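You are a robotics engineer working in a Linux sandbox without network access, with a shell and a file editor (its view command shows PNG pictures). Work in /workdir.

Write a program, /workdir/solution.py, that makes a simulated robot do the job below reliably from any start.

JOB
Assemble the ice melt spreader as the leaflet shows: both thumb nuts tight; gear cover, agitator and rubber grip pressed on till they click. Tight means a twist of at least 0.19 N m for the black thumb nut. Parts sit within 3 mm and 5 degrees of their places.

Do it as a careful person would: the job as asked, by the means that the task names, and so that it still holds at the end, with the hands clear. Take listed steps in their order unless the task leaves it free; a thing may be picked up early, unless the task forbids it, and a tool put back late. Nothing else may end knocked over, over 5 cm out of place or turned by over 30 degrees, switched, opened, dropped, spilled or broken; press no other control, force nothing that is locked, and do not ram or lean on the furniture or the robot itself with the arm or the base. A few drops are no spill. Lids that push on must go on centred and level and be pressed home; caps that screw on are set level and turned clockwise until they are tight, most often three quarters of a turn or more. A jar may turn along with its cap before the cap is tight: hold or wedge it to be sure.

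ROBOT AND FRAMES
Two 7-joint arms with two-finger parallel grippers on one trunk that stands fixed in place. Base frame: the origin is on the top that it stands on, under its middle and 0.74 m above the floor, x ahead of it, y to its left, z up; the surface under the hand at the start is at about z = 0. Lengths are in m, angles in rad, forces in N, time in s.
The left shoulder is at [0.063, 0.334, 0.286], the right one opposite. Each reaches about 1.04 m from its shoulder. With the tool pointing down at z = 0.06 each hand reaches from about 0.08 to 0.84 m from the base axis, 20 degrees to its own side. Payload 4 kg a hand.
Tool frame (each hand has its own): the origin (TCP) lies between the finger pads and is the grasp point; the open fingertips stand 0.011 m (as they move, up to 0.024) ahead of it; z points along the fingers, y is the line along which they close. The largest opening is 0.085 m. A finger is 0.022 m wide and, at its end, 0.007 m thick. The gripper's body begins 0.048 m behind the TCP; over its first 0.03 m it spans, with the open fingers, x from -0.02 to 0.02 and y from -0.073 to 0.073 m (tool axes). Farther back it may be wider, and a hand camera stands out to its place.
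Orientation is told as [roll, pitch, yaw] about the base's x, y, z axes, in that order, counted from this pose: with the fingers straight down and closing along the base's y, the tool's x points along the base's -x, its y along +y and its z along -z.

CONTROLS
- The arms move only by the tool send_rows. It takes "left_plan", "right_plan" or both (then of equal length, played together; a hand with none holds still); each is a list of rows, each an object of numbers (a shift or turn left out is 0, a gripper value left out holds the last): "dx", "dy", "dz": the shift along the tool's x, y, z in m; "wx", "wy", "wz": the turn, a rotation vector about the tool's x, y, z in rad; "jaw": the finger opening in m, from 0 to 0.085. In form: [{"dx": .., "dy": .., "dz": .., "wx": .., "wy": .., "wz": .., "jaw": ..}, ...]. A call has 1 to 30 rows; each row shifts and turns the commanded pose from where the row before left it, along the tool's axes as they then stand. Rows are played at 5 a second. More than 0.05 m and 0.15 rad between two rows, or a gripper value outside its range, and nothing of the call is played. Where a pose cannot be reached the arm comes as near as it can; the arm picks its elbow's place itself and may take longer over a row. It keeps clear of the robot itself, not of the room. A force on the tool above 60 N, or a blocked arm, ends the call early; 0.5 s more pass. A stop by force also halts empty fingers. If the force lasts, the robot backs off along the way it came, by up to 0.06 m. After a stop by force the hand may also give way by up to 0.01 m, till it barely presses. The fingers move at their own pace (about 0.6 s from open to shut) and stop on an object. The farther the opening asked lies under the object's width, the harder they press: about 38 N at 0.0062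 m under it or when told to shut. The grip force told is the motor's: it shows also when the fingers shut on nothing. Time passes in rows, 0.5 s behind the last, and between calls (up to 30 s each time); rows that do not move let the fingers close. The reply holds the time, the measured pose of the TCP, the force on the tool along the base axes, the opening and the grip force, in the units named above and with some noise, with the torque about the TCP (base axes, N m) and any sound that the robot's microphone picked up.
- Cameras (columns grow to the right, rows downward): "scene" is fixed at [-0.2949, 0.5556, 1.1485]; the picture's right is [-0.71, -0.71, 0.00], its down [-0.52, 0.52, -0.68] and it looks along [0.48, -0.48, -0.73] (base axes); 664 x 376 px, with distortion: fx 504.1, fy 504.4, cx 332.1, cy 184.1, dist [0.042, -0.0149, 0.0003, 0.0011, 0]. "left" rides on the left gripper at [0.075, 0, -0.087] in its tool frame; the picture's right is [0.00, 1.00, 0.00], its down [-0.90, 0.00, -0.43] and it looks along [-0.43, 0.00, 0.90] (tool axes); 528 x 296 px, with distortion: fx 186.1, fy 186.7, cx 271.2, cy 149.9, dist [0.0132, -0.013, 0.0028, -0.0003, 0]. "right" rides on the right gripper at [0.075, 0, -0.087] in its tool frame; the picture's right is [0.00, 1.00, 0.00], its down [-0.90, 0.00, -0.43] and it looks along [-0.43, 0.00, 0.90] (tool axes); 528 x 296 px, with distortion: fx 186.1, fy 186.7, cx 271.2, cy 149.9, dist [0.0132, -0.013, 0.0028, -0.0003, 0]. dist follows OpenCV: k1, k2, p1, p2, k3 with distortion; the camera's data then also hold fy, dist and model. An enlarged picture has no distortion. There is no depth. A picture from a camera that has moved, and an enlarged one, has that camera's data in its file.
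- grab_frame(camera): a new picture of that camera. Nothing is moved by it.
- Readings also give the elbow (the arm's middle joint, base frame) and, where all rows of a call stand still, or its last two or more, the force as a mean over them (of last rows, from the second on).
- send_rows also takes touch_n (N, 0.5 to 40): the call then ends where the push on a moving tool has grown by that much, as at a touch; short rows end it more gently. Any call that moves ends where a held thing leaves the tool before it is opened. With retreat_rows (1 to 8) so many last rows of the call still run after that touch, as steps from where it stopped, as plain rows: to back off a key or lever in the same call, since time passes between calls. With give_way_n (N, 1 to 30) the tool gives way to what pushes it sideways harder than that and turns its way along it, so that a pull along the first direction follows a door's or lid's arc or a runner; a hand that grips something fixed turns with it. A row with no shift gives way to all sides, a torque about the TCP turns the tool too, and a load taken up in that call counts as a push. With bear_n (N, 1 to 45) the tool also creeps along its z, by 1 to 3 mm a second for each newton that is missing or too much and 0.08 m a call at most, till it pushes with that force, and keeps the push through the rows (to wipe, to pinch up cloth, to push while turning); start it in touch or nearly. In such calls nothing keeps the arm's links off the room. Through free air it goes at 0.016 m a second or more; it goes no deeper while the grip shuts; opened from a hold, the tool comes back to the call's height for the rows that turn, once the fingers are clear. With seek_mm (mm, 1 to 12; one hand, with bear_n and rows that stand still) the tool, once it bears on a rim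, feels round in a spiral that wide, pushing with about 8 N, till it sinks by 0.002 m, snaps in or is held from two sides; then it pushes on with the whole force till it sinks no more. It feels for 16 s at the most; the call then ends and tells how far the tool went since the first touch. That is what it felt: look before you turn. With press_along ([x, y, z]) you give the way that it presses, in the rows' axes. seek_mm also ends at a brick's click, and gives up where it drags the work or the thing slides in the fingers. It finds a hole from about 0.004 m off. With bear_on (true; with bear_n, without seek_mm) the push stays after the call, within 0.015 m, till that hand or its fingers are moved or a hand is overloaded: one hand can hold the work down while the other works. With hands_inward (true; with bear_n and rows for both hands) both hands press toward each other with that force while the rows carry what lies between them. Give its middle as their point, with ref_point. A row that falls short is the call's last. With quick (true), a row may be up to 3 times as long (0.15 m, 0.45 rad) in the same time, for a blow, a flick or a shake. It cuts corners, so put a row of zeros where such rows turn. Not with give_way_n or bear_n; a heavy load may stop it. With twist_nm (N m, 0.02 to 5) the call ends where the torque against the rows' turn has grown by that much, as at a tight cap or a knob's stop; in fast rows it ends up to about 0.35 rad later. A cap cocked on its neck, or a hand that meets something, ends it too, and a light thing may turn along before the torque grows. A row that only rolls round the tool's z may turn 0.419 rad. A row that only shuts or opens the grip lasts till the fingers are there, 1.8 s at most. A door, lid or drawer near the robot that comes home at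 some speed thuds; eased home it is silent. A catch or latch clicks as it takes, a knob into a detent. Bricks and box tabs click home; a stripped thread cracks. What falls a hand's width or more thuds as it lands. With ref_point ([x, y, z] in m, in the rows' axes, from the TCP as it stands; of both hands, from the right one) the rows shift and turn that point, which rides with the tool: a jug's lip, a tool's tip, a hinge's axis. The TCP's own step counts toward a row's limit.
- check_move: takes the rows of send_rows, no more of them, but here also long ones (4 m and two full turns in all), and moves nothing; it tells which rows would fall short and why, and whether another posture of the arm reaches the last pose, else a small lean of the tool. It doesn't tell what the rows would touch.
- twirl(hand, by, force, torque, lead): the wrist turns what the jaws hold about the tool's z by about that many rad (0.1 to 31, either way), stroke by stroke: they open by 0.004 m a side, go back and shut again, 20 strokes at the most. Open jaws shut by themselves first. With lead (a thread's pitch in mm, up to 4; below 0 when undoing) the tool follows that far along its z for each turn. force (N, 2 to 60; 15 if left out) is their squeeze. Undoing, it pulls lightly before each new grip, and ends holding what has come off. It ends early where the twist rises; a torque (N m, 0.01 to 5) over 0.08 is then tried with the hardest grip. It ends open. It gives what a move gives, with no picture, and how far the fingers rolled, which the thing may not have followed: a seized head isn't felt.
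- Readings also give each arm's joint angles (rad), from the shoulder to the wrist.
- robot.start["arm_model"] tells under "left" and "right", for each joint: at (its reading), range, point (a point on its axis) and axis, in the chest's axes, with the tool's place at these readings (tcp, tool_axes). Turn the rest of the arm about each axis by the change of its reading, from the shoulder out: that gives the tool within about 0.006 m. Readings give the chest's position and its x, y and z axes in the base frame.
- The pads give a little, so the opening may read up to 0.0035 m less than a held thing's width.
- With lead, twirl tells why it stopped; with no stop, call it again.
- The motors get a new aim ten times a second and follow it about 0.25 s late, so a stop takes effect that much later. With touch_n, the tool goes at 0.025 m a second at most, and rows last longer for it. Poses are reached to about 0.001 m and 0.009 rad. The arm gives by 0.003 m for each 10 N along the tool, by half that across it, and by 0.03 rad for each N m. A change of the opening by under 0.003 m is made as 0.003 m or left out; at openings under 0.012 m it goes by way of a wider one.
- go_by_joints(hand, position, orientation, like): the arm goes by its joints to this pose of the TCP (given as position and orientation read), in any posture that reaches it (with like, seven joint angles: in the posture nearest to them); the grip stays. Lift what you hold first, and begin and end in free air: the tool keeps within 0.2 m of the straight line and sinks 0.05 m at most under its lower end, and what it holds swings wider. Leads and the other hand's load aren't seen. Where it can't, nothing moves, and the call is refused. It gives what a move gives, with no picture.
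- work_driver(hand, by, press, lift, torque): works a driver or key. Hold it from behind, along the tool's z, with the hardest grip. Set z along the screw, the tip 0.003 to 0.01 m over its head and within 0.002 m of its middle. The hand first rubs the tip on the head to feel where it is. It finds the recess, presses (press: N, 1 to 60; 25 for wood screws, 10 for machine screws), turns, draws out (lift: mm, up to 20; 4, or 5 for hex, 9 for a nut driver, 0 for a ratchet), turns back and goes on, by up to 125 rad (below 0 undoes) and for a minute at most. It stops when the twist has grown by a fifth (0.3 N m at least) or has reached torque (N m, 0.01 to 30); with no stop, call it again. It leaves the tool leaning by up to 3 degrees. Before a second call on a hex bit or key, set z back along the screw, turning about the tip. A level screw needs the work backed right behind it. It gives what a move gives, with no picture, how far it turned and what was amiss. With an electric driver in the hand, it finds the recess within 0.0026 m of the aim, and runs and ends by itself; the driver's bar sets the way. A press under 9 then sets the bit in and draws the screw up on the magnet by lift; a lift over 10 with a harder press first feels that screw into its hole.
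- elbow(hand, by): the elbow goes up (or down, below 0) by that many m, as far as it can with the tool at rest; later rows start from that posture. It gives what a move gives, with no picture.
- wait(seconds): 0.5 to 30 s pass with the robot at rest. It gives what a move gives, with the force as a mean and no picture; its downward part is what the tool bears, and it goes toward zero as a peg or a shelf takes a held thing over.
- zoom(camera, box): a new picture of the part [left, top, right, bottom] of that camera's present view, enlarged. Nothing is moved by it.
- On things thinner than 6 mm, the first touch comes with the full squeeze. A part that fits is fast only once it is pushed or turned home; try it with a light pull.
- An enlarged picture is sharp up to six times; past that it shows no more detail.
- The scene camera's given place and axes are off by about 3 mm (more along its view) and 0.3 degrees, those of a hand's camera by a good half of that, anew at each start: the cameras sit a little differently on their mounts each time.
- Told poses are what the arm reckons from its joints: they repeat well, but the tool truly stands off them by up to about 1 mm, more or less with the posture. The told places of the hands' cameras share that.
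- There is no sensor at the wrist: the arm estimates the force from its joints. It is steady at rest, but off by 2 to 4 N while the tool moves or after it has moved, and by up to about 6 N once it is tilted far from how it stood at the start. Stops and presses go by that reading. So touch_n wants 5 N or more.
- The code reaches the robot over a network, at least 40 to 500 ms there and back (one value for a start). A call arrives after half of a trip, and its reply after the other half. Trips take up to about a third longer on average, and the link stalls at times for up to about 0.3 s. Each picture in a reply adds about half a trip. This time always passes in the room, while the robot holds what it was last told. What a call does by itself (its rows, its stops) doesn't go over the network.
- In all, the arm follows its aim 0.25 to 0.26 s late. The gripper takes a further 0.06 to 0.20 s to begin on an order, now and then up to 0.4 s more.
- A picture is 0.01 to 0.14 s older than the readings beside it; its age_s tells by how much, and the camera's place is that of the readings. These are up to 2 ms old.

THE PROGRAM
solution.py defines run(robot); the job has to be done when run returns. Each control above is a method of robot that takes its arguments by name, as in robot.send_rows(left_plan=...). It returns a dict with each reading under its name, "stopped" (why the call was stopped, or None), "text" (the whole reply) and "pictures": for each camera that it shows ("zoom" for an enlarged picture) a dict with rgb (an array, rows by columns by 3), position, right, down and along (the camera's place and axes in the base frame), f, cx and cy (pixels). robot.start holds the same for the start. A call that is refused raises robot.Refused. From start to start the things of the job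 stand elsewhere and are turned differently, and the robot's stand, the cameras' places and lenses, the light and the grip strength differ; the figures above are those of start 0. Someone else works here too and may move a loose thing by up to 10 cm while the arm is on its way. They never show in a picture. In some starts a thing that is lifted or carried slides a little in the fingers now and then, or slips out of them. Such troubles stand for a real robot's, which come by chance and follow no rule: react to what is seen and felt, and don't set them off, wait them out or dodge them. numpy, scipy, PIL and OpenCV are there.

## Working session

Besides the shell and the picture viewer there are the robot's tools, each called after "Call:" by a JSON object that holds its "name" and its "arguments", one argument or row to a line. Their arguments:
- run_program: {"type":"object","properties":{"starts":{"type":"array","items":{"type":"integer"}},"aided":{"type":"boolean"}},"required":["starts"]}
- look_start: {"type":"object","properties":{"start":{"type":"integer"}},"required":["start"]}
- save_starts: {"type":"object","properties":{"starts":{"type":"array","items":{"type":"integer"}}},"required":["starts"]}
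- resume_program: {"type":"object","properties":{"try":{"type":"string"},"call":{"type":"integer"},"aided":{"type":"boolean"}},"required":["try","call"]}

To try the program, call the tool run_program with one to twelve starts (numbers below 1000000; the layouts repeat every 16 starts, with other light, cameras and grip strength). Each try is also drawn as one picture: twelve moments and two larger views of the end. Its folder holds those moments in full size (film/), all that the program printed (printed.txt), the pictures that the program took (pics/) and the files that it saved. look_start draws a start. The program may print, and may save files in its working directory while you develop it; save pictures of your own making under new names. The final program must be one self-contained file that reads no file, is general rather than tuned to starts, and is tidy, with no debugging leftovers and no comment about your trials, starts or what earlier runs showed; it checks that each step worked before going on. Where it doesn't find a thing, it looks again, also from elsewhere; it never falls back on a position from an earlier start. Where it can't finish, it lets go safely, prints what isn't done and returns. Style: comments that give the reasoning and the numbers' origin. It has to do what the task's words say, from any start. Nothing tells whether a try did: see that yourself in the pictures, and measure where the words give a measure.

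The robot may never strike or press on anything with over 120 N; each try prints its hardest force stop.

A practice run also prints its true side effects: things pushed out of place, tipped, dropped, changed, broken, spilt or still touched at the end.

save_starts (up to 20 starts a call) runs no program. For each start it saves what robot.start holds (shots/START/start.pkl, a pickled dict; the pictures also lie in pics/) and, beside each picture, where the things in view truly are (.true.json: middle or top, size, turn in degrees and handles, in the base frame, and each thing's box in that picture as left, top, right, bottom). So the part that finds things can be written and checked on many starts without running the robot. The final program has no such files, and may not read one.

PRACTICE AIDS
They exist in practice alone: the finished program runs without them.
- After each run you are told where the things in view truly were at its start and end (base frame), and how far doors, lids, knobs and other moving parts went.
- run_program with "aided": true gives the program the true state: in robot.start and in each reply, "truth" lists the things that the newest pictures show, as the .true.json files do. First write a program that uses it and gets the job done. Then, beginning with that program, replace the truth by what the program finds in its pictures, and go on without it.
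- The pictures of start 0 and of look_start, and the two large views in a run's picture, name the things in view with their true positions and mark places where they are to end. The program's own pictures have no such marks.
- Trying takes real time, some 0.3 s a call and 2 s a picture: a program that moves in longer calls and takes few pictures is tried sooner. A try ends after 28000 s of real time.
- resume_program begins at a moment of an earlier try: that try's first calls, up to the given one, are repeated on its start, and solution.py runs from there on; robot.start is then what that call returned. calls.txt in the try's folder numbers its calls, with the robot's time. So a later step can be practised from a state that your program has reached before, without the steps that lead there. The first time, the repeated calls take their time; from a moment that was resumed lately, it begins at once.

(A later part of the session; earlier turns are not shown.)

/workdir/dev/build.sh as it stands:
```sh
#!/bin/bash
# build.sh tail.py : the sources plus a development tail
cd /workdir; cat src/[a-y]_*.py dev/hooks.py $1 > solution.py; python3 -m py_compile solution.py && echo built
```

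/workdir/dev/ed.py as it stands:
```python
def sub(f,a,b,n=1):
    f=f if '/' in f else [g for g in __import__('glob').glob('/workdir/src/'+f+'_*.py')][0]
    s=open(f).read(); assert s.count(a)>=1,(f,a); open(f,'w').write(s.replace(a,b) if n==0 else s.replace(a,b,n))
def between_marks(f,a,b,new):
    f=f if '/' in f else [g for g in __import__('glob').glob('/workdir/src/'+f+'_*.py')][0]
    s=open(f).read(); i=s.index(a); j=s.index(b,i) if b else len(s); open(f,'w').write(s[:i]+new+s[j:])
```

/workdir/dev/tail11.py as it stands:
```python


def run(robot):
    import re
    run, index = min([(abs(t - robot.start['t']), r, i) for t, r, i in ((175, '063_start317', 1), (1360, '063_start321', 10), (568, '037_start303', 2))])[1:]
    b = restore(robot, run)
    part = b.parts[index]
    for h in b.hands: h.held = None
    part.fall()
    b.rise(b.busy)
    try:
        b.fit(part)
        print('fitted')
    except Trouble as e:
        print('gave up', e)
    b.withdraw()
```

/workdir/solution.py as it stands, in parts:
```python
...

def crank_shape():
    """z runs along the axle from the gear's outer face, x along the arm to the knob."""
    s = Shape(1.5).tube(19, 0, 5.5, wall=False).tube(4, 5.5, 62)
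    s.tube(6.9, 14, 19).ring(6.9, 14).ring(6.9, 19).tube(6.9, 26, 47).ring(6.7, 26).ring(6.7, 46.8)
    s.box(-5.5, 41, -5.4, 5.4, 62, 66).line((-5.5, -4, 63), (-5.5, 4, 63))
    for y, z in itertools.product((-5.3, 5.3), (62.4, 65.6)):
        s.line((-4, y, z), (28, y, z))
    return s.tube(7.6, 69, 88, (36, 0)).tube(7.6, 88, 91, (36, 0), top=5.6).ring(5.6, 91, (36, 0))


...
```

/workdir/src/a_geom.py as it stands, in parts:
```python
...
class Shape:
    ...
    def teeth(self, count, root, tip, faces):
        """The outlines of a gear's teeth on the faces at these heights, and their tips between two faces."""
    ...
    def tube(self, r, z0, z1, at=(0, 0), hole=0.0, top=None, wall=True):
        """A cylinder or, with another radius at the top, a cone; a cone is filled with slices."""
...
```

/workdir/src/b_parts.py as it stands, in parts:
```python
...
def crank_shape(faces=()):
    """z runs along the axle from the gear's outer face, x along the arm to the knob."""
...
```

```bash
cd /workdir && sed -n 250,520p src/i_steps.py; cat dev/hooks.py
```

```text
                self.show(hand, part, seat, guide, '  seen')  # DEV
            if isinstance(part, Cover) and guide == part.guides[1]:
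                self.hook_on(hand, part, seat)
            else:
                self.pass_guide(hand, part, seat, guide)

    def put_home(self, hand, part, seat):
        """Brings the part down onto its seat, presses or screws it fast, and lets go.
        Gives the height above the seat at which it was felt to stop."""
        if self.height(hand, seat) > 0.025:
            hand.move(raised(self.body.pose @ seat, 15 * MM) @ inv(hand.hold), step=3 * MM, touch_n=6)
        if not isinstance(part, Nut):
            self.lower(hand, self.height(hand, seat) + 5 * MM)
            self.show(hand, part, seat, 0, 'seat')  # DEV
        for force in (20, 34) if part.clicks else ():
            if not part.clicked:
                self.lower(hand, self.height(hand, seat) + 0.014, force)
                hand.move(hand.tool, still=1)
                self.show(hand, part, seat, 0, f"pressed {force} {part.clicked}")  # DEV
        felt = self.height(hand, seat)
        hand.held, part.fitted = None, inv(self.body.pose) @ part.pose
        if isinstance(part, Nut):
            self.screw_down(hand, part)
        else:
            hand.jaws(hand.width + 7 * MM)
        hand.move(raised(hand.aim, 0.01), step=5 * MM)
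        hand.move(raised(hand.aim, 0.05))
        return felt

    def measure(self, hand, part, seat, sure=SURE):
        """Finds a part that has been let go at or somewhat above its seat. Gives its offset from that."""
        views = self.look_at_body(hand, part.centre())
        self.fit_body(views, without=part)
        others, goal = [(self.assembly(part), self.body.pose)], self.body.pose @ seat
        spins = [spun(goal, angle, goal[:3, 3]) for angle in np.arange(-3, 4) * 4 * DEG * part.stands]
        guesses = sweep(views, part.shape, spins, np.arange(0, part.guides[0] + 3 * MM, MM)[:, None] * UP, 1.5 * MM, others, 2)
        fits = [refine(views, part.shape, T, (0.7 * MM, 0.7 * MM, 2 * MM, 0.03, 0.03, 0.1), part.fit_frame(T), others)
                for _, T in [(0, goal)] + guesses]
        share, T = max(((support(views, part.shape, T, others)[0] + 0.03 * (T is fits[0]), T) for T in fits), key=FIRST)
        note('check', share, T, goal, views, part.shape, others, axes=self.body.pose)  # DEV
        if share < sure:
            part.fall()
            raise Trouble(f'the {part.name} is not at its place')
        part.pose, part.fitted, part.lost, part.fallen = T, inv(self.body.pose) @ T, False, False
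        return (T - goal)[:3, 3], rotvec(T @ inv(goal))

    # -- the thumb nuts

    def screw_down(self, hand, nut):
        """Runs the nut down its stud, some six turns, and tightens it."""
        first = heading(hand.aim @ DOWN) + nut.swing
        for _ in range(8):
            # One short stroke at a time keeps the elbow and the camera within the room that was planned for.
            for _ in range(6):
                stroke = wrap(heading(hand.aim @ DOWN) - first) + 2 * nut.swing
                # With this light squeeze the fingers slip on a seated nut before they could turn the body along.
                stopped = hand.call('twirl', hand=hand.name, by=stroke, force=12, torque=0.08, lead=PITCH / MM)['stopped']
                hand.aim = hand.tool
                hand.jaws(nut.width + 14 * MM)
                hand.move(hand.aim @ turn(z=wrap(heading(hand.aim @ DOWN) - first)))
                if stopped:
                    break
            height = self.measure(hand, nut, nut.seat)[0][2]
            say(f"twirled {str(stopped)[:40]} h {height / MM:.1f} q {f1(hand.q, 1, 2)}")  # DEV
            if height > nut.guides[0] + 2 * MM:
                raise Trouble(f'the {nut.name} has not caught its thread')
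            axis = raised(self.body.pose @ nut.seat, max(height, 0))[:3, 3]
            hand.reach(upright(*axis[:2], first, axis[2]) @ pinch(0, nut.width, nut.tips + 1), within=0.6 * MM)
            if height < (4 * MM if stopped else 0.5 * MM) and self.tighten(hand, nut):
                return
        raise Trouble(f'the {nut.name} does not get tight')

    def tighten(self, hand, nut):
        """Turns the nut on with the hardest grip, and tells whether the twist has reached TIGHT.

        Under a slow twist the body creeps round on the table, whereas it stands up to brisk strokes of
        0.4 N m, the more so as the hand bears down on it by 3 mm. The twist is read at rest after each
        stroke, as it is too noisy while the arm moves; by then it has eased, so the reading errs low."""

        def stroke():
            hand.move(hand.aim @ turn(z=0.099))
            return hand.twist

        idle, twists = np.mean([stroke() for _ in range(6)]), []
        hand.jaws(0)
        if hand.width < nut.width - 5 * MM:
            raise Trouble(f'the {nut.name} is not between the fingers')
        hand.move(raised(hand.aim, -3 * MM), step=1.5 * MM)
        # Weak fingers slip and bite again on each of the nut's 12 lobes; 16 strokes pass three of those.
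        while len(twists) < 16 and np.sum(twists[-3:]) < 3 * TIGHT:
            twists.append(stroke() - idle)
        stroke()        # one more, for good measure
        say(f'grip {hand.reply[hand.name + "_finger_force"]:.0f} idle {idle:.2f} twists', f1(twists, 1, 2), f'Fz {hand.force[2]:.0f}')  # DEV
        hand.move(raised(hand.aim, 3 * MM), step=1.5 * MM)
        hand.jaws(nut.width + 14 * MM)
        hand.move(hand.aim @ turn(z=-0.099 * len(twists)))
        return np.sum(twists[-3:]) >= 3 * TIGHT or np.mean(sorted(twists)[-6:]) >= TIGHT

    # -- the whole job

    def set_down(self, hand, T):
        """Puts the part in the hand down on the table at the pose T."""
        part = hand.held
        hand.travel(raised(T @ inv(hand.hold), HOVER), [T @ inv(hand.hold)])
        with contextlib.suppress(Askew):
            self.fit_hold(hand)
        hand.reach(raised(T @ inv(hand.hold), 15 * MM))
        self.lower(hand, 30 * MM)
        part.pose, hand.held = part.lying(part.pose), None
        hand.jaws(hand.width + 16 * MM)
        hand.move(raised(hand.aim, HOVER))
        # On its side it may roll or tip, and a part that has been righted may yet be upside down.
        if part.fallen or part.tipped(T) > 8 * DEG:
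            part.fall()
            self.rise(hand)

    def carry(self, part, hand, grasp, T):
        say(f'== {part.name}: carried by {hand.name}, tilts {lean(part.pose @ grasp.pose @ DOWN) / DEG:.0f} {lean(T @ grasp.pose @ DOWN) / DEG:.0f} w {grasp.width / MM:.0f} cost {grasp.cost:.1f} to {f1(T[:2, 3], n=0)} lean {lean(part.pose) / DEG:.0f} -> {lean(T) / DEG:.0f}')  # DEV
        self.busy = hand
        self.take(hand, part, grasp._replace(fits=False))
        self.lift(hand)
        self.set_down(hand, T)

    def put_aside(self, hand):
        """Frees a hand of its part, on whatever free spot it reaches."""
        part, takes = hand.held, [(0, hand, hand.grasp._replace(pose=inv(hand.hold)))]
        self.passages.clear()
        # If the part has slid up or swung, the fingertips reach the table first, and it is let go just above.
        for rest, height in itertools.product(part.stages(part.pose), (0, 6 * MM, 12 * MM)):
            for options in filter(None, self.put_downs(part, takes, raised(rest, height))):
                return self.set_down(hand, options[0][-1])
        raise Trouble(f'there is no room to put the {part.name} down')

    def push_body(self, hand, grasp, T):
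        self.grip(hand, self.body, grasp)
        hand.move(T @ inv(self.body.pose) @ hand.aim, step=4 * MM, touch_n=20)
        self.set_body(hand.tool @ inv(grasp.pose))
        hand.jaws(self.body.opening(grasp))
        self.lift(hand)
        self.fit_body(self.look_at_body(hand, self.body.centre()), 12 * MM)

    def fetch(self, part):
        """Takes a part up with the hand and the grasp that put it in best."""
        for _ in range(4):
            if part.fallen:
                self.carry(part, *self.righting(part))
                self.find([part])
        self.passages.clear()
        cost, hand, grasp = (0, None, None) if part.fallen else self.plan(part, part.pose)
        # Setting a part down and taking it anew is worth it where the hand would lean far.
        detour = cost > AWKWARD and not part.is_on() and (self.detour(part, EASY) or self.detour(part, min(cost - 1, 9)))
        if detour:
            self.carry(part, *detour)
            self.passages.clear()
            cost, hand, grasp = self.plan(part, part.pose)
        if hand is None:
            raise Trouble(f'no hand can bring the {part.name} to its place')
        say(f'== {part.name}: {hand.name}, tilt {np.degrees(lean(part.pose @ grasp.pose @ DOWN)):.0f} cost {cost:.1f}')  # DEV
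        self.busy = hand
        self.take(hand, part, grasp)

    def install(self, part):
        """One attempt at a part, from wherever it is: on the table, in a hand, or not quite in its place."""
        self.find([self.body])
        # A part that slips right over its seat falls onto it.
        if part.lost and part.fallen and norm((inv(self.body.pose) @ part.pose - part.seat)[:2, 3]) < 10 * MM:
            with contextlib.suppress(Trouble):
                part.pose = self.body.pose @ self.nearest_seat(part)
                self.measure(self.busy, part, self.nearest_seat(part), part.plain)
        self.find([part, self.body])
        push = None if self.body.placed else self.better_stand()
        if push:
            self.busy = push[0]
            self.push_body(*push)
        self.body.placed = True
        was_on = part.is_on()
        if not self.busy.held:
            self.fetch(part)
        hand = self.busy
        cost, seat = self.best_seat(hand, part, hand.grasp)
        if was_on:
            seat = self.nearest_seat(part)
            angle = rotvec(self.body.pose @ seat @ inv(part.pose))[2] if part.period else 0
            hand.move(spun(hand.aim, angle, part.pose[:3, 3]), touch_n=8)
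        elif cost == np.inf:
            raise Askew(f'the {part.name} cannot be put in as it is held')
        else:
            self.lift(hand)
            self.put_in(hand, part, seat)
        felt = self.put_home(hand, part, seat)
        offset, turned = self.measure(hand, part, seat)
        say(f'checked {f1(offset)} rot {f1(turned, 1 / DEG)}')  # DEV
        if part.clicks and not part.clicked:
            raise Trouble(f'the {part.name} has not clicked')
        # Touch tells the height to 2 mm and a look from above to 3 mm, whereas a part that has caught
        # on something stands at least 6 mm too high.
        low = part.clicked or (min(felt, offset[2]) < 3 * MM and offset[2] < 6 * MM)
        if not low or norm(offset[:2]) > 2.5 * MM:
            raise Trouble(f'the {part.name} is not home')
        # Five degrees are allowed. From 2.8 on it is worth one try to do better, if the hand has room.
        self.passages.clear()
        angle = abs(turned[2]) if part.period else 0
        if angle > 4 * DEG or angle > 2.8 * DEG and not was_on and self.plan(part, part.pose)[1]:
            raise Trouble(f'the {part.name} is turned')
        part.fitted = seat
        if part is self.parts[0]:
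            part.set_shape(spindle_shape(faces=()))
        hand.jaws(WIDE)

    def rise(self, hand):
        """Takes a hand straight up out of its work, letting go of all but a part that it carries."""
        hand.settle()
        hand.aim = hand.tool
        if hand.held and hand.held.clicked:
            hand.held.fitted, hand.held = inv(self.body.pose) @ hand.held.pose, None
        if not hand.held:
            hand.jaws(hand.width + 8 * MM)
        for _ in range(8):
            if hand.clearance(hand.q, hand.width, load=hand.held and (hand.held, hand.hold)) > 0.04 and hand.tool[2, 3] > 0.2:
                break
            if hand.arm.solve(raised(hand.aim, 0.04), 0.05) is not None:
                hand.move(raised(hand.aim, 0.04), step=0.01)
        if not hand.held:
            hand.jaws(WIDE)

    def fit(self, part):
        """Gets a part into its place; after each mishap it goes on from what is then seen."""
        trouble = None
        for attempt in range(9):
            try:
                if trouble:
                    self.rise(self.busy)
                    self.mishaps[self.busy, part] += 0.4 + self.mishaps[self.busy, part]
                    if self.busy.held and (isinstance(trouble, Askew) or attempt % 2 == 0 or not self.busy.grasp.fits):
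                        self.put_aside(self.busy)
                return self.install(part)
            except Trouble as found:
                trouble = found
                print(f'Mishap: {trouble}.')
                log('MISHAP', trouble, traceback.format_exc())  # DEV
        raise trouble

    def withdraw(self):
        """Leaves the hands empty and clear of the work."""
        hand = self.busy
        with contextlib.suppress(Trouble):
            self.rise(hand)
            if hand.held:
                self.put_aside(hand)
        with contextlib.suppress(Trouble):
            if hand.held:
                self.lower(hand, hand.tool[2, 3], step=5 * MM)
                hand.held = None
            self.rise(hand)


def run(robot):
    bench = Bench(robot)
    STATE['bench'] = bench; load_truth(robot)  # DEV
    left = list(bench.parts)
    try:
        bench.find_leaflet()
        bench.search(bench.missing(), apply(bench.leaflet.pose, (-0.35, 0, 0)))
        while left:
            bench.fit(left[0])
            left.pop(0)
    except Trouble as trouble:
        print(f'Given up, as {trouble}. Not fitted: {", ".join(part.name for part in left)}.')
    else:
        print('The spreader is assembled.')
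    bench.withdraw()


import pickle, os, time, traceback
LOG = open('log.txt', 'w')
STATE = dict(calls=0, pics=0, truth={}, notes=0)
def say(*a):
    print(*a, file=LOG, flush=True)
def log(*a):
    print(*a, file=LOG, flush=True)
def f1(v, k=1/MM, n=1):
    return ' '.join(('%.' + str(n) + 'f') % (x * k) for x in np.ravel(v))
def trace(hand, control, arguments, reply):
    STATE['calls'] += 1; snapshot()
    if (control in ('zoom', 'grab_frame') or control == 'wait' and arguments['seconds'] == 0.5) and len(reply.get('heard', '')) == 0: return
    if control in ('zoom', 'grab_frame'): return print(f"  [{STATE['calls']}] picture heard {reply['heard']}", file=LOG, flush=True)
    opts = {k: (np.round(v, 2).tolist() if isinstance(v, list) else v) for k, v in arguments.items() if not k.endswith('_plan') and k not in ('position', 'orientation', 'like', 'hand')}
    extra = {k: v for k, v in reply.items() if not k.startswith(('left_', 'right_', 'chest', 'left joints', 'right joints', 'stopped')) and k not in ('t', 'text', 'pictures', 'truth', 'stopped')}
    print(f"  [{STATE['calls']}] t{reply['t']:.0f} {hand.name[0]} {control} {opts or ''} p {f1(hand.tool[:3,3])} F {f1(hand.force,1,0)} Tz {reply[hand.name+'_torque'][2]:.2f} w {hand.width/MM:.1f} {str(reply['stopped'] or '').split('; the commanded')[0].replace('the force on the tool changed by as much as was asked', 'TOUCH')} {extra or ''}", file=LOG, flush=True)
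def keep(view, picture):
    STATE['pics'] += 1
    view.number = STATE['pics']
def note(label, share, T, before, views, shape, others, point=(0, 0, 0), axes=np.eye(4)):
    STATE['notes'] += 1
    d = (apply(T, point) - apply(before, point)) @ axes[:3, :3]; r = rotvec(T @ inv(before)) @ axes[:3, :3]
    print(f"n{STATE['notes']} {label} s{share:.2f} d {f1(d)} r {f1(r, 1/DEG)}", file=LOG, flush=True)
    vs = [dict(rgb=cv2.imencode('.png', v.rgb)[1], pose=v.pose, f=v.f, centre=v.centre, screens=[(pack(s), t) for s, t in v.screens]) for v in views]
    pickle.dump(dict(label=label, T=T, before=before, views=vs, shape=pack(shape), others=[(pack(s), t) for s, t in others], axes=axes), open(f"n{STATE['notes']}.pkl", 'wb'))
def pack(s):
    if isinstance(s, Group): return [(pack(m), T) for m, T, _ in s.members]
    return {k: v for k, v in s.__dict__.items() if 'tags' not in k}
def truth_pose(t):
    x, y, z = t['centre']; yaw = t['yaw'] * DEG; n = t['name']
    if n == 'spreader body': return upright(x, y, yaw) @ shift(.026)
    if n == 'gear cover': return upright(x, y, yaw) @ shift(-.0075)
    if n == 'gear spindle': return upright(x, y, yaw, .005)
    if n == 'rubber grip': return upright(x, y, yaw, .0145) @ turn(y=90 * DEG) @ shift(0, 0, -.045)
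    if n == 'gear crank': return upright(x, y, yaw, z) @ turn(y=(90 - t['tilt']) * DEG) @ shift(-.0115, 0, -.046)
    if n == 'spreader leaflet': return upright(x, y, yaw + 90 * DEG)
    return upright(x, y, yaw)
def seed(bench, truth):
    truth = list(truth)
    for thing in bench.room.things:
        for t in truth:
            if t['name'] == thing.name and thing.pose is None:
                thing.pose = truth_pose(t); thing.lost = False; truth.remove(t); break
    L = bench.leaflet.pose
    if L is not None:
        bench.room.wall = L @ shift(.12)
def load_truth(robot):
    """the layouts repeat, so the saved starts tell where things are"""
    import json, glob
    n = int(STATE.get('layout', -1))
    if 'truth' in robot.start: STATE['truth0'] = list(robot.start['truth'])
    else: return
    body = [t for t in STATE['truth0'] if t['name'] == 'spreader leaflet'][0]
    for f in glob.glob('/workdir/shots/*/pics/*.true.json'):
        ts = json.load(open(f))['things']
        if any(t['name'] == body['name'] and t['centre'] == body['centre'] for t in ts): STATE['truth0'] += ts
def against(thing, T):
    """error against the start truth, if there is any"""
    ts = [t for t in STATE.get('truth0', []) if t['name'] == thing.name]
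    if not ts: return f1(thing.centre(T), n=0) + ' yaw %.0f' % (heading(T) / DEG)
    G = min(map(truth_pose, ts), key=lambda G: norm(thing.centre(G) - thing.centre(T)))
    r = rotvec(T @ inv(G)); p = getattr(thing, 'period', 2 * np.pi)
    a = wrap(r[2], p) if p else (np.arccos(np.clip(T[:3, 2] @ G[:3, 2], -1, 1)))
    return 'err ' + f1(thing.centre(T) - thing.centre(G), n=0) + ' yaw %.0f' % (a / DEG)
def stuck(h, wanted):
    load = h.held and (h.held, h.hold)
    say('STUCK start %.1f goal %.1f' % tuple(h.clearance(q, h.width, load=load) / MM for q in (h.q, wanted[0])), 'spots', len(h.other.retreats([q for q in wanted if q is not None])), f1(h.q, 1, 2), '|', f1(wanted[0], 1, 2), '|', f1(h.other.q, 1, 2))
def snapshot():
    b = STATE.get('bench')
    if b is None: return
    if 'states' not in STATE:
        STATE['states'] = open('states.pkl', 'wb'); pickle.dump({k: v for k, v in b.robot.start.items()}, STATE['states'])
    s = dict(call=STATE['calls'], wall=b.room.wall, things=[(t.pose, getattr(t, 'fitted', None), t.margin) for t in b.room.things],
             hands=[(h.mount, h.held and b.parts.index(h.held), h.hold) for h in b.hands],
             more=dict(busy=b.hands.index(b.busy), pushed=b.body.placed, lost=[getattr(t, 'lost', None) for t in b.room.things], clicked=[p.clicked for p in b.parts],
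                       hands=[(h.first_hold, h.grasp and tuple(h.grasp), h.jaw) for h in b.hands]))
    pickle.dump(s, STATE['states']); STATE['states'].flush()
class Shim:
    def __init__(self, robot, start): self._r, self.start = robot, start
    def __getattr__(self, k): return getattr(self._r, k)
def restore(robot, run, call=None):
    if call is None:    # the last call that had ended by now
        import re
        call = max(int(m[1]) for m in re.finditer(r'\[(\d+)\] t(\d+) ', open(f'/workdir/runs/{run}/log.txt').read()) if int(m[2]) <= round(robot.start['t']))
    f = open(f'/workdir/runs/{run}/states.pkl', 'rb'); start = pickle.load(f); last = None
    while True:
        try: s = pickle.load(f)
        except EOFError: break
        last = s
        if s['call'] > call: break
    b = Bench(Shim(robot, start)); b.room.wall = last['wall']
    for t, (T, fitted, margin) in zip(b.room.things, last['things']):
        t.pose, t.margin, t.lost = T, margin, T is None
        if isinstance(t, Part): t.fitted = fitted
    r = robot.wait(seconds=0.5)
    for h, (mount, held, hold) in zip(b.hands, last['hands']):
        h.note(r); h.calibrated = True; h.mount, h.held, h.hold, h.aim, h.jaw = mount, None if held is None else b.parts[held], hold, h.tool, h.width
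        if h.held: h.first_hold, h.grasp, h.jaw, b.busy = hold, Grasp(inv(hold), h.held.width, 0, True), max(h.width - 0.009, 0), h; h.note(r)
    m = last.get('more')
    if m:
        b.busy, b.body.placed = b.hands[m['busy']], True
        for t, lost in zip(b.room.things, m['lost']): t.lost = lost
        for p, c in zip(b.parts, m['clicked']): p.clicked = c
        for h, (fh, g, jaw) in zip(b.hands, m['hands']): h.first_hold, h.grasp, h.jaw = fh, g and Grasp(*g), jaw
    else:
        for p in b.parts: p.clicked = p.clicks and p.fitted is not None
    if b.parts[1].fitted is not None: b.parts[0].set_shape(spindle_shape(faces=()))
    STATE['calls'] = call + 1; STATE['bench'] = b
    return b
def aim_camera(hand, point, azimuth, elevation, distance, roll=0.0):
    """tool pose whose camera looks at point"""
    d = -np.array([np.cos(azimuth) * np.cos(elevation), np.sin(azimuth) * np.cos(elevation), np.sin(elevation)])
    out = []
    for up in (1, -1):
        x = unit(np.cross(d, UP)) * up; y = np.cross(d, x)
        C = pose(np.c_[x, y, d], np.array(point) - d * distance) @ turn(x=roll)
        out.append(C @ inv(hand.mount))
    return out
def side_views(b, hand, point, azimuths, elevation, distance, border, shape, T, label='side'):
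    views = []
    for a in azimuths:
        for G in [G for r in (0, 0.3, -0.3) for G in aim_camera(hand, point, a * DEG, elevation * DEG, distance, r)]:
            q = hand.arm.solve(G, 0.15)
            if q is None or hand.clearance(q, hand.width) < 0.015: continue
            try: hand.travel(G)
            except Trouble as e: continue
            views.append(hand.look(point, border)); break
    note(label, 0, T, T, views, shape, ())
    say(label, len(views), 'views')
def brief(r):
    return {k: v for k, v in r.items() if not k.startswith(('left_', 'right_', 'chest')) and k not in ('text', 'pictures', 'truth')}
def dropped(hand, part, reply):
    b = STATE.get('bench')
    say('DROPPED', part.name, 'at', f1(part.centre(), n=0), 'from body', f1(apply(inv(b.body.pose), part.centre()), n=0), [f.name for f in traceback.extract_stack()[-7:-2]])
    for c in ('scene', hand.name):
        hand.robot.wait(seconds=1); STATE['calls'] += 2
        for t in hand.robot.grab_frame(camera=c).get('truth', []):
            if t['name'] == part.name: say('  LANDED', c, f1(t['centre'], n=0), 'tilt', t.get('tilt'), 'yaw', t['yaw'])
```

```bash
cd /workdir && cat src/e_motion.py; grep -n "def crank_shape" -A14 src/b_parts.py; grep -n "def spindle_shape" -A12 src/b_parts.py
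```

```text
# ---------------------------------------------------------------- moving

class Trouble(Exception):
    """A step did not go as it should; it is tried again from what is then seen."""


class Askew(Trouble):
    """The part sits so badly in the fingers that it has to be put down and taken anew."""


class Refusal(Trouble):
    """The robot would not make a move."""


class Thing:
    """Something in the room, with its pose once that is known."""

    def __init__(self, name, shape, margin=2 * MM):
        self.name, self.shape, self.margin = name, shape, margin
        self.pose = None
        self.set_shape(shape)

    def set_shape(self, shape):
        self.shape, self.outline, self.corners = shape, shape.outline(), np.vstack(shape.solids())
        self.middle = (self.outline.min(0) + self.outline.max(0)) / 2
        self.radius = np.linalg.norm(self.outline - self.middle, axis=1).max() + 5 * MM

    def centre(self, T=None):
        return apply(self.pose if T is None else T, self.middle)


class Room:
    """All that the hands must keep off."""

    def __init__(self):
        self.things = []
        self.wall = None        # a pose on the table's far edge whose x axis points into the wall

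    def clearance(self, balls, skip=()):
        """The least free space around these balls, less each obstacle's margin; 0.05 m at most."""
        centres, radii = balls[:, :3], balls[:, 3]
        # Only the fingertips have any business near the table.
        least = min(0.05, np.min(centres[:, 2] - radii - 0.2 * (radii - 4 * MM)))
        if self.wall is not None:
            # A shelf juts out from the wall to 0.11 m before the table's edge, from 0.55 m up.
            # The wall's direction is taken from the leaflet, which stands askew by up to 5 degrees;
            # the 2 cm of free air on all long ways cover part of that doubt.
            local = apply(inv(self.wall), centres)
            ahead = -local[:, 0] - np.maximum(0.08 * np.abs(local[:, 1]) - 0.02, 0)
            shelf = np.hypot(np.maximum(ahead - 0.115, 0), np.maximum(0.54 - centres[:, 2], 0))
            least = min(least, np.min(np.minimum(ahead + 0.01, shelf) - radii))
        for thing in self.things:
            if thing.pose is None or thing in skip:
                continue
            near = np.linalg.norm(centres - thing.centre(), axis=1) - radii - thing.radius - thing.margin < least
            if near.any():
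                gaps = thing.shape.distance(apply(inv(thing.pose), centres[near])) - radii[near]
                least = min(least, gaps.min() - thing.margin)
        return least


def gap(a, b):
    """The least distance between two sets of balls."""
    return float(np.min(cdist(a[:, :3], b[:, :3]) - a[:, 3:] - b[:, 3]))


class Hand:
    """One arm with its gripper and camera."""

    def __init__(self, robot, name, room):
        self.robot, self.name, self.room, self.other = robot, name, room, None
        start = robot.start
        chest = pose(np.array(start['chest axes'], float).T, start['chest position'])
        self.arm = Kinematics(start['arm_model'][name], chest)
        column = Thing(name + ' column', Shape().tube(47, 0, 335), 6 * MM)
        column.pose = shift(*self.arm.shoulder[:2])
        self.column = column
        self.shoulder = np.r_[self.arm.shoulder, 0.06][None]       # a ball that stays even when the arm leans away
        room.things.append(column)
        self.lens = View(start['pictures'][name])
        self.held, self.hold = None, None   # the part in the fingers, and its pose in the tool frame
        self.grasp, self.first_hold = None, None    # the hold as it was planned, and as it first came out
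        self.calibrated, self.refused = False, []   # refused: postures, each with that of the other arm
        self.note(start)
        self.aim, self.jaw, self.settled = self.tool, WIDE, True
        self.mount = inv(self.tool) @ self.lens.pose        # the camera's pose in the tool frame

    # -- readings

    def note(self, reply):
        self.reply = reply
        angles = Rotation.from_euler('xyz', reply[self.name + '_orientation'])
        self.tool = pose(angles.as_matrix(), reply[self.name + '_position']) @ DOWN
        self.q = np.array(reply[self.name + '_joint angles'], float)
        self.width = reply[self.name + '_width']
        self.force, self.twist = np.array(reply[self.name + '_ft_force'], float), reply[self.name + '_torque'][2]
        if self.held:
            self.held.pose = self.tool @ self.hold

    def call(self, control, **arguments):
        try:
            reply = getattr(self.robot, control)(**arguments)
        except self.robot.Refused as refusal:
            raise Refusal(f'the {self.name} arm refused {control}: {refusal}') from None
        # A snap is told once, in whichever reply comes next; a picture's reply has no readings.
        if self.held and 'snap' in reply.get('heard', ''):
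            self.held.clicked = True
        if control not in ('grab_frame', 'zoom'):
            self.note(reply)
            self.other.note(reply)
            self.settled = False
        trace(self, control, arguments, reply)  # DEV
        if 'blocked' in str(reply.get('stopped')):
            self.aim = self.tool
            raise Trouble(f'the {self.name} arm was blocked')
        # The jaws are told to go well under a part's width, and only the part keeps them from it.
        if self.held and self.width < self.jaw + 1.2 * MM:
            part, self.held, self.aim = self.held, None, self.tool
            dropped(self, part, reply)  # DEV
            part.fall()
            raise Trouble(f'the {part.name} has slipped out')
        return reply

    def settle(self):
        """The arm creeps on by some 0.5 mm after a call has returned."""
        if not self.settled:
            self.call('wait', seconds=0.5)
        self.settled = True

    # -- looking

    def screens(self, tool, jaw, load=None):
        """What hides the room from the hand's camera: the fingers and a load (shape, pose in the tool)."""
        return [(finger_screen(jaw), tool)] + ([(load[0], tool @ load[1])] if load else [])

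    def held_shape(self):
        return self.held.squeezed(self.hold[1, :3], self.width)

    def load(self):
        return (self.held_shape(), self.hold) if self.held else None

    def camera(self, tool, jaw, load=None):
        """The camera as it would be with the tool there."""
        return Camera(tool @ self.mount, self.lens.f, self.lens.centre, self.lens.size,
                      self.screens(tool, jaw, load))

    def look(self, points=None, border=0.0):
        """A new picture: the whole view, or enlarged to hold these points with a border around."""
        self.settle()
        if points is None:
            picture = self.call('grab_frame', camera=self.name)['pictures'][self.name]
        else:
            box = zoom_box(self.camera(self.tool, self.width), points, border)
            picture = self.call('zoom', camera=self.name, box=box)['pictures']['zoom']
        # The camera's told place stands about 1 mm off the tool's, so it is reckoned from the tool.
        view = View(picture, self.tool @ self.mount, self.screens(self.tool, self.width, self.load()))
        keep(view, picture)  # DEV
        return view

    def calibrate(self):
        """Finds how the camera truly sits on the hand, from the empty fingers that it sees."""
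        if self.calibrated or self.held:
            return
        pads = pad_shape(self.width)
        views = [self.look(apply(self.tool, (0, side * (self.width / 2 + 3 * MM), -0.008)), 0.018) for side in (-1, 1)]
        for view in views:
            view.screens = []
        eye = views[0].pose
        guess = sweep(views, pads, [self.tool], grid(8 * MM, 0.7 * MM, np.eye(3)), 0.7 * MM)[0][1]
        T = refine(views, pads, guess, (2 * MM,) * 3 + (0.004,) * 3, eye, reach=1 * MM)
        note('pads', support(views, pads, T)[0], T, self.tool, views, pads, ())  # DEV
        if support(views, pads, T)[0] > 0.8:
            self.mount, self.calibrated = inv(T) @ eye, True

    # -- checking moves beforehand

    def balls(self, q, jaw):
        """The tool's pose and the balls of the arm; the first three lie at its own column."""
        tool, links = self.arm.link_balls(q)
        hand = hand_balls(round(jaw, 3))
        return tool, np.vstack([links, np.c_[apply(tool, hand[:, :3]), hand[:, 3]]])

    def clearance(self, q, jaw, skip=(), load=None, avoid=None):
        """The least free space around the arm, and around a load (thing, pose in the tool), in posture q."""
        tool, balls = self.balls(q, jaw)
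        skip = [*skip, self.held]
        least = min(self.room.clearance(balls[9:], skip), self.room.clearance(balls[:9], skip + [self.column]),
                    gap(balls[16:], balls[:7]))
        if load:
            points = apply(tool @ load[1], load[0].outline)
            points = np.c_[points, np.full(len(points), 4 * MM)]
            least = min(least, self.room.clearance(points, skip + [load[0]]), gap(points, balls[:9]))
            balls = np.vstack([balls, points])
        if avoid is not None:
            least = min(least, gap(balls, avoid) - 0.02)
        return least

    def line_clearance(self, poses, jaw, skip=()):
        """The least free space along straight moves through poses; negative if the arm can't follow."""
        least, last = 1.0, None
        for A, B in zip(poses, poses[1:]):
            count = 2 + int(norm(B[:3, 3] - A[:3, 3]) / 0.025)
            for share in np.linspace(0, 1, count)[(0 if last is None else 1):]:
                # The margin leaves room for the elbow, which wanders a little in straight moves.
                q = self.arm.solve(between(A, B, share), 0.15)
                if q is None or (last is not None and np.abs(q - last).max() > 1.0):
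                    return -1.0
                least, last = min(least, self.clearance(q, jaw, skip, avoid=self.other.shoulder)), q
                if least < 0:
                    return least
        return least

    # -- moves

    def move(self, goal, step=0.03, jaw=None, still=0, **options):
        """Goes straight to goal, in rows of at most step, and stands still for some rows more."""
        start = self.aim
        count = max(1, int(np.ceil(max(norm(goal[:3, 3] - start[:3, 3]) / step, norm(rotvec(inv(start) @ goal)) / 0.1))))
        poses = [between(start, goal, i / count) for i in range(count + 1)]
        rows = [dict(zip(('dx', 'dy', 'dz', 'wx', 'wy', 'wz'), np.r_[D[:3, 3], rotvec(D)].tolist()))
                for D in (inv(A) @ B for A, B in zip(poses, poses[1:]))] + [{'dz': 0.0}] * still
        if jaw is not None:
            rows[0]['jaw'] = self.jaw = float(jaw)
        for first in range(0, len(rows), 30):
            reply = self.call('send_rows', **{self.name + '_plan': rows[first:first + 30]}, **options)
            if reply['stopped']:
                break
        # Rows count from the commanded pose; a stop or a press sets that to where the tool is.
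        self.aim = self.tool if reply['stopped'] or 'bear_n' in options else goal
        self.settled = still >= 3 and not reply['stopped']
        return reply

    def reach(self, goal, step=5 * MM, point=(0, 0, 0), within=1.5 * MM, force=8):
        """Goes straight to goal through free air, and corrects until this point of the tool is there."""
        for attempt in range(4):
            if self.move(goal, step, still=3, touch_n=force)['stopped']:
                raise Trouble(f'the {self.name} hand met something: {self.reply["stopped"]}')
            miss = apply(self.tool, point) - apply(goal, point)
            twist = rotvec(self.tool @ inv(goal))
            if norm(miss) > 12 * MM or norm(twist) > 0.1:
                self.aim = self.tool
                raise Trouble(f'the {self.name} arm fell short')
            if norm(miss[:2]) < within and abs(miss[2]) < 1.5 * MM and norm(twist) < 0.012:
                break
            # The arm lands on a grid of about 1 mm and 0.01 rad, so a full correction overshoots.
            if attempt < 3:
                self.aim = pose(turn(*twist * (norm(twist) > 0.009))[:3, :3] @ goal[:3, :3], goal[:3, 3] + 0.7 * miss)

    def jaws(self, opening):
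        self.jaw = float(np.clip(opening, 0, WIDE))
        return self.call('send_rows', **{self.name + '_plan': [{'jaw': self.jaw}, {'dz': 0.0}, {'dz': 0.0}]})

    def follow(self, path):
        """Goes by the joints through these postures."""
        for end in path:
            # Short legs leave the robot no choice of its own about the way between.
            count = 1 + int(np.abs((end - self.q) * (1, 1, 1, 0.8, 0.6, 0.6, 0.25)).max() / 0.9)
            for q in np.linspace(self.q, end, count + 1)[1:]:
                self.leg(q)

    def leg(self, q, splits=2):
        """Goes to the posture q. Where the robot finds no way there, it often finds one for each half."""
        goal = self.arm.forward(q)[0]
        angles = Rotation.from_matrix((goal @ DOWN)[:3, :3]).as_euler('xyz')
        try:
            reply = self.call('go_by_joints', hand=self.name, position=goal[:3, 3].tolist(),
                              orientation=angles.tolist(), like=q.tolist())
        except Refusal:
            log('REFUSED', f1(self.q, 1, 2), '->', f1(q, 1, 2), traceback.format_exc().split('refused go_by_joints')[-1].strip()[:200])  # DEV
            if not splits:
                self.refused.append((q, self.other.q))
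                raise
            self.leg((self.q + q) / 2, splits - 1)
            return self.leg(q, splits - 1)
        if reply['stopped'] or norm(self.tool[:3, 3] - goal[:3, 3]) > 0.01:
            self.aim = self.tool
            raise Trouble(f'the {self.name} arm was stopped on its way: {reply["stopped"]}')
        self.aim = goal

    def rests(self):
        """Postures with the hand high, all round: from leaning right back to hanging 0.4 m out, and
        stretched upward, which gets an arm past the shelf where its shoulder stands close to the wall."""
        bends = ((-0.85, 1.7, 1.85), (-0.35, 2.1, 1.39), (-0.05, 1.95, 1.24), (0.3, 1.55, 1.29), (-0.55, 0.6, 0.4))
        return [np.array([azimuth, rise, 0, bend, 0, flex, 0]) * self.arm.signs
                for azimuth in np.arange(-165, 166, 15) * DEG for rise, bend, flex in bends]

    def route(self, goal, other):
        """The shortest chain of postures to goal through free air, with the other arm in posture other."""
        avoid = self.other.balls(other, self.other.width)[1]
        refused = [q for q, theirs in self.refused if norm(theirs - other) < 0.3]

        @functools.lru_cache(None)
        def room(q):
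            return self.clearance(np.array(q), self.width, load=self.held and (self.held, self.hold), avoid=avoid)

        ends = [(self.arm.forward(q)[0], room(tuple(q))) for q in (self.q, goal)]

        def roomy(q):
            """2 cm of free air; less only close to an end of the way that has less itself."""
            tool = self.arm.forward(q)[0][:3, 3]
            if any(norm(q - bad) < min(0.2, 0.5 * norm(self.q - bad)) for bad in refused):
                return False
            return room(tuple(q)) >= min([0.02] + [left - 2 * MM + 0.15 * norm(tool - T[:3, 3]) for T, left in ends])

        def free(a, b):
            count = 2 + int(np.abs((b - a) * (0.8, 0.8, 0.5, 0.6, 0.3, 0.3, 0.12)).max() / 0.02)
            return all(roomy(a + (b - a) * i / count) for i in sorted(range(1, count), key=lambda i: -(i & -i)))

        if norm(goal - self.q) < 0.02 or free(self.q, goal):
            return [goal]
        above = [self.arm.solve(shift(z=z) @ T) for T, _ in ends for z in (0.05, 0.11, 0.2)]
        nodes = np.array([self.q, goal] + [q for q in above + self.rests() if q is not None and roomy(q)])
        lengths = 0.3 + np.linalg.norm((nodes[:, None] - nodes) * (1, 1, 1, 1, 0.5, 0.5, 0.15), axis=2)
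        lengths[0, 1], good = np.inf, set()
        # Legs are checked only once the shortest chain uses them.
        for _ in range(500):
            before = dijkstra(lengths, indices=0, return_predecessors=True)[1]
            if before[1] < 0:
                break
            chain = [1]
            while chain[0] != 0:
                chain.insert(0, before[chain[0]])
            for leg in zip(chain, chain[1:]):
                if leg not in good and not free(*nodes[list(leg)]):
                    lengths[leg] = lengths[leg[::-1]] = np.inf
                    break
                good.add(leg)
            else:
                return list(nodes[chain[1:]])
        return None

    def retreats(self, postures):
        """Where this arm may wait while the other one takes these postures, the best place first.
        None stands for where it is."""
        wanted = np.vstack([self.other.balls(q, WIDE)[1][::2] for q in postures])
        present = self.other.balls(self.other.q, WIDE)[1]

        def room(q):
            """The shoulder cannot get out of the way, so the free space counts only farther out."""
            balls = self.balls(q, self.width)[1]
            return min(gap(balls[3:], wanted), 0.06 + 3 * gap(balls[1:3], wanted))

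        # Each arm keeps to its own side, where it is seldom in the way.
        spots = [(min(room(q), 0.16) - 0.1 * abs(q[1] + 0.85) - 0.03 * abs(q[0]) - 0.1 * (abs(q[3]) < 1), q)
                 for q in self.rests() if room(q) > 0.05 and self.clearance(q, self.width, avoid=present) > 0.02]
        # Neighbours tend to fail alike, so only places that differ are kept.
        chosen = []
        for _, q in sorted(spots, key=FIRST, reverse=True):
            chosen += [q] * all(norm(q - kept) > 0.7 for kept in chosen)
        return [None] * (room(self.q) > 0.09) + chosen[:8]

    def travel(self, T, later=()):
        """Goes to the pose T through free air; the other arm makes way for it and for later poses."""
        wanted = [self.arm.solve(pose) for pose in (T, *later)]
        if wanted[0] is None:
            raise Trouble(f'the {self.name} arm cannot reach its goal')
        for drawn_in in (False, True):
            for spot in self.other.retreats([q for q in wanted if q is not None]):
                mine = self.route(wanted[0], self.other.q if spot is None else spot)
                theirs = [] if spot is None or mine is None else self.other.route(spot, self.q)
                if mine is not None and theirs is not None:
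                    # The robot has its own idea of a free way; where it refuses one, the next is tried.
                    with contextlib.suppress(Refusal):
                        self.other.follow(theirs)
                        return self.follow(mine)
            # The arms may block each other; then this one draws in first.
            paths = (self.route(spot, self.other.q) for spot in self.retreats([self.other.q]) if spot is not None)
            self.follow([] if drawn_in else next(filter(None, paths), []))
        stuck(self, wanted)  # DEV
        raise Trouble(f'the {self.name} arm finds no free way')


def strain(hand, q):
    """A cost for postures near the ends of the joints' ranges, or with the arm stretched or folded."""
    free = np.minimum(q - hand.arm.limits[:, 0], hand.arm.limits[:, 1] - q)
    return float(6 * np.sum(np.maximum(0.6 - free, 0) ** 2) + 0.5 * (abs(q[3]) - 1.7) ** 2)


def zoom_box(camera, points, border):
    """The part of the camera's view that holds these points; beyond six times it gains no detail."""
    pixels = camera.project(np.atleast_2d(points))
    low, high = np.clip(pixels.min(0), 0, camera.size), np.clip(pixels.max(0), 0, camera.size)
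    span = high - low + 2 * border / camera.pixel(np.mean(np.atleast_2d(points), axis=0))
    half = camera.size / 2 * np.clip((span / camera.size).max(), 1 / 6, 0.98)
    middle = np.clip((low + high) / 2, half, camera.size - half)
    return np.r_[middle - half, middle + half].tolist()
41:def crank_shape(faces=()):
42-    """z runs along the axle from the gear's outer face, x along the arm to the knob."""
43-    s = Shape(1.5).tube(19.8, 0, 5.1, wall=False).teeth(20, 18.4, 20.9, faces).tube(4, 5.5, 62)
44-    s.tube(6.9, 14, 19).ring(6.9, 14).ring(6.9, 19).tube(6.9, 26, 47).ring(6.7, 26).ring(6.7, 46.8)
45-    s.box(-5.5, 41, -5.4, 5.4, 62, 66).line((-5.5, -4, 63), (-5.5, 4, 63))
46-    for y, z in itertools.product((-5.3, 5.3), (62.4, 65.6)):
47-        s.line((-4, y, z), (28, y, z))
48-    return s.tube(7.6, 69, 88, (36, 0)).tube(7.6, 88, 91, (36, 0), top=5.6).ring(5.6, 91, (36, 0))
49-
50-
51-def cover_shape():
52-    """Its origin lies under the boss; the slot for the crank's axle is on +x."""
53-    s = Shape(2.0).box(-29, 43.4, -34, 34, 24, 26).loop(-29, 43.4, -34, 34, 25.8, 2).loop(-29, 43.4, -34, 34, 0, 2)
54-    s.box(-29, -27, -34, 34, 0, 26).box(41.4, 43.4, -34, 34, 0, 26)
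55-    s.box(-29, 43.4, 32, 34, 0, 26).box(-29, 43.4, -34, -32, 0, 26)
32:def spindle_shape(faces=(19,)):
33-    """The teeth are outlined on these faces of the gear; the lower one shows only while the spindle lies."""
34-    s = Shape(2.0).tube(3.95, 19, 114).tube(3.95, 0, 10).tube(10, 10, 19, wall=False).ring(3.9, 19.2)
35-    s.tube(3.95, 114, 117, top=2.8, wall=False).ring(4, 114).ring(2.8, 117)
36-    s.spacing = 0.8 * max(len(faces), 1)
37-    s.teeth(12, 9.9, 12.6, faces)
38-    return s.ring(3.9, 0).tube(11.5, 10, 19, wall=False) if len(faces) > 1 else s
39-
40-
41-def crank_shape(faces=()):
42-    """z runs along the axle from the gear's outer face, x along the arm to the knob."""
43-    s = Shape(1.5).tube(19.8, 0, 5.1, wall=False).teeth(20, 18.4, 20.9, faces).tube(4, 5.5, 62)
44-    s.tube(6.9, 14, 19).ring(6.9, 14).ring(6.9, 19).tube(6.9, 26, 47).ring(6.7, 26).ring(6.7, 46.8)
```

```bash
cd /workdir && python3 - <<'E'
import sys; sys.path.insert(0,'dev')
from ed import *
sub('b','def crank_shape(faces=()):','def crank_shape():')
sub('b','.tube(19.8, 0, 5.1, wall=False).teeth(20, 18.4, 20.9, faces).tube(4, 5.5, 62)','.tube(19.8, 0, 5.1, wall=False).tube(4, 5.5, 62)')
E
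grep -n "def teeth" -A14 src/a_geom.py; cp -r src bak/src_u0; dev/build.sh dev/tail11.py
```

```text
156:    def teeth(self, count, root, tip, faces):
157-        """The outlines of a gear's teeth on the faces at these heights, and their tips between two faces."""
158-        for a in np.arange(count) * 2 * np.pi / count:
159-            corners = apply(turn(z=a), [(root, -1.6, 0), (tip, -0.75, 0), (tip, 0.75, 0), (root, 1.6, 0)])
160-            for z, i in itertools.product(faces, range(3)):
161-                self.line(corners[i] + z * UP, corners[i + 1] + z * UP)
162-            for corner in corners[1:3] if len(faces) == 2 else ():
163-                self.line(corner + faces[0] * UP, corner + faces[1] * UP)
164-        return self
165-
166-    def tube(self, r, z0, z1, at=(0, 0), hole=0.0, top=None, wall=True):
167-        """A cylinder or, with another radius at the top, a cone; a cone is filled with slices."""
168-        top = r if top is None else top
169-        levels = np.linspace(0, 1, 2 + int(abs(top - r) / 3))
170-        for lo, hi in zip(levels, levels[1:]):
built
```

Call:
{"name": "resume_program", "arguments": {
  "try": "063_start317",
  "call": 113,
  "aided": true
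}}

```text
start 317: the program ran to its end; ended at 301 s after 62 calls; force stops 0; side effects: none; picture: runs/070_start317/film.png
truly, at the start (base frame, m): spreader body middle [0.265, -0.3, 0.061], turned 3.0 degrees; gear spindle middle [0.543, -0.023, 0.064], turned -121.0 degrees; gear crank middle [0.189, -0.394, 0.025], turned 179.0 degrees; spinner disc middle [0.254, 0.085, 0.011], turned 139.0 degrees; hopper deck middle [0.409, 0.108, 0.009], turned 175.0 degrees; flow disc middle [0.371, -0.019, 0.01], turned -125.0 degrees; hopper middle [0.576, -0.663, 0.04], turned -145.0 degrees; lump sieve middle [0.28, -0.572, 0.012], turned -119.0 degrees; gear cover middle [0.35, -0.119, 0.018], turned 40.0 degrees; black thumb nut middle [0.21, -0.035, 0.008], turned -33.0 degrees; black thumb nut middle [0.444, -0.147, 0.008], turned 119.0 degrees; agitator middle [0.492, -0.208, 0.009], turned 102.0 degrees; rubber grip middle [0.423, -0.482, 0.015], turned -84.0 degrees; crank rest middle [0.51, -0.447, 0.027], turned -90.0 degrees; spindle holder middle [0.543, -0.023, 0.008], turned -121.0 degrees; spreader leaflet middle [0.671, -0.313, 0.133], turned -86.0 degrees
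truly, at the end (base frame, m): spreader body middle [0.265, -0.3, 0.061], turned 3.0 degrees; gear spindle middle [0.291, -0.298, 0.084], turned -147.0 degrees; gear crank middle [0.351, -0.295, 0.038], turned 3.0 degrees; spinner disc middle [0.254, 0.085, 0.011], turned 139.0 degrees; hopper deck middle [0.409, 0.108, 0.009], turned 175.0 degrees; flow disc middle [0.371, -0.019, 0.01], turned -125.0 degrees; hopper middle [0.576, -0.663, 0.04], turned -145.0 degrees; lump sieve middle [0.28, -0.572, 0.012], turned -119.0 degrees; gear cover middle [0.35, -0.119, 0.018], turned 40.0 degrees; black thumb nut middle [0.21, -0.035, 0.008], turned -33.0 degrees; black thumb nut middle [0.444, -0.147, 0.008], turned 119.0 degrees; agitator middle [0.492, -0.208, 0.009], turned 102.0 degrees; rubber grip middle [0.423, -0.482, 0.015], turned -84.0 degrees; crank rest middle [0.51, -0.447, 0.027], turned -90.0 degrees; spreader leaflet middle [0.671, -0.313, 0.133], turned -86.0 degrees; spindle holder middle [0.543, -0.023, 0.008], turned -121.0 degrees
fitted
```

Call:
{"name": "resume_program", "arguments": {
  "try": "063_start321",
  "call": 653,
  "aided": true
}}

```text
start 321: the program ran to its end; ended at 1564 s after 94 calls; force stops 0; side effects: none; picture: runs/071_start321/film.png
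truly, at the start (base frame, m): spreader body middle [0.43, -0.114, 0.061], turned 8.0 degrees; gear spindle middle [0.377, 0.18, 0.064], turned -91.0 degrees; gear crank middle [0.511, -0.264, 0.038], turned -86.0 degrees; spinner disc middle [0.336, 0.417, 0.011], turned -147.0 degrees; hopper deck middle [0.522, 0.261, 0.009], turned -8.0 degrees; flow disc middle [0.397, 0.038, 0.01], turned -37.0 degrees; hopper middle [0.571, -0.444, 0.04], turned -81.0 degrees; lump sieve middle [0.304, -0.509, 0.012], turned -154.0 degrees; gear cover middle [0.163, -0.013, 0.018], turned -54.0 degrees; black thumb nut middle [0.306, -0.009, 0.008], turned -158.0 degrees; black thumb nut middle [0.142, 0.163, 0.008], turned -104.0 degrees; agitator middle [0.222, -0.186, 0.009], turned 98.0 degrees; rubber grip middle [0.383, -0.334, 0.015], turned 41.0 degrees; crank rest middle [0.51, -0.251, 0.027], turned -86.0 degrees; spreader leaflet middle [0.666, -0.036, 0.133], turned -91.0 degrees; spindle holder middle [0.377, 0.18, 0.008], turned -91.0 degrees
truly, at the end (base frame, m): spreader body middle [0.418, -0.093, 0.061], turned -6.0 degrees; spinner disc middle [0.444, -0.096, 0.097], turned -96.0 degrees; hopper deck middle [0.445, -0.096, 0.118], turned 174.0 degrees; flow disc middle [0.444, -0.096, 0.123], turned -5.0 degrees; hopper middle [0.444, -0.095, 0.154], turned -53.0 degrees; lump sieve middle [0.304, -0.509, 0.012], turned -154.0 degrees; gear cover middle [0.451, -0.097, 0.068], turned -6.0 degrees; black thumb nut middle [0.388, -0.13, 0.121], turned 37.0 degrees; black thumb nut middle [0.5, -0.062, 0.121], turned -122.0 degrees; agitator middle [0.444, -0.096, 0.142], turned -6.0 degrees; rubber grip middle [0.341, -0.085, 0.073], turned -157.0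 degrees; spreader leaflet middle [0.666, -0.036, 0.133], turned -91.0 degrees; crank rest middle [0.51, -0.251, 0.027], turned -86.0 degrees; spindle holder middle [0.377, 0.18, 0.008], turned -91.0 degrees
fitted
```

Call:
{"name": "resume_program", "arguments": {
  "try": "037_start303",
  "call": 327,
  "aided": true
}}

```text
start 303: the program ran to its end; ended at 935 s after 160 calls; force stops 0; side effects: none; picture: runs/072_start303/film.png
truly, at the start (base frame, m): spreader body middle [0.169, 0.162, 0.061], turned 121.0 degrees; gear spindle middle [0.404, 0.359, 0.064], turned -91.0 degrees; gear crank middle [0.274, -0.107, 0.025], turned 106.0 degrees; spinner disc middle [0.202, 0.586, 0.011], turned 117.0 degrees; hopper deck middle [0.471, 0.49, 0.009], turned -84.0 degrees; flow disc middle [0.368, 0.214, 0.01], turned -112.0 degrees; hopper middle [0.343, -0.313, 0.04], turned -72.0 degrees; lump sieve middle [0.062, -0.153, 0.012], turned -90.0 degrees; gear cover middle [0.177, 0.338, 0.018], turned 88.0 degrees; black thumb nut middle [0.224, 0.008, 0.008], turned -38.0 degrees; black thumb nut middle [0.204, 0.443, 0.008], turned 111.0 degrees; agitator middle [0.301, 0.109, 0.009], turned 124.0 degrees; rubber grip middle [0.31, -0.013, 0.015], turned 0.0 degrees; crank rest middle [0.41, -0.047, 0.027], turned -90.0 degrees; spreader leaflet middle [0.572, 0.15, 0.133], turned -92.0 degrees; spindle holder middle [0.404, 0.359, 0.008], turned -91.0 degrees
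truly, at the end (base frame, m): spreader body middle [0.168, 0.16, 0.061], turned 170.0 degrees; gear spindle middle [0.143, 0.165, 0.084], turned -10.0 degrees; gear crank middle [0.084, 0.175, 0.038], turned 170.0 degrees; spinner disc middle [0.202, 0.586, 0.011], turned 117.0 degrees; hopper deck middle [0.471, 0.49, 0.009], turned -84.0 degrees; flow disc middle [0.365, 0.222, 0.01], turned -110.0 degrees; hopper middle [0.343, -0.313, 0.04], turned -72.0 degrees; lump sieve middle [0.062, -0.153, 0.012], turned -90.0 degrees; gear cover middle [0.136, 0.166, 0.068], turned 170.0 degrees; black thumb nut middle [0.224, 0.008, 0.008], turned -38.0 degrees; black thumb nut middle [0.204, 0.443, 0.008], turned 111.0 degrees; agitator middle [0.301, 0.109, 0.009], turned 124.0 degrees; rubber grip middle [0.31, -0.013, 0.015], turned 0.0 degrees; spindle holder middle [0.404, 0.359, 0.008], turned -91.0 degrees; crank rest middle [0.41, -0.047, 0.027], turned -90.0 degrees; spreader leaflet middle [0.572, 0.15, 0.133], turned -92.0 degrees
fitted
```

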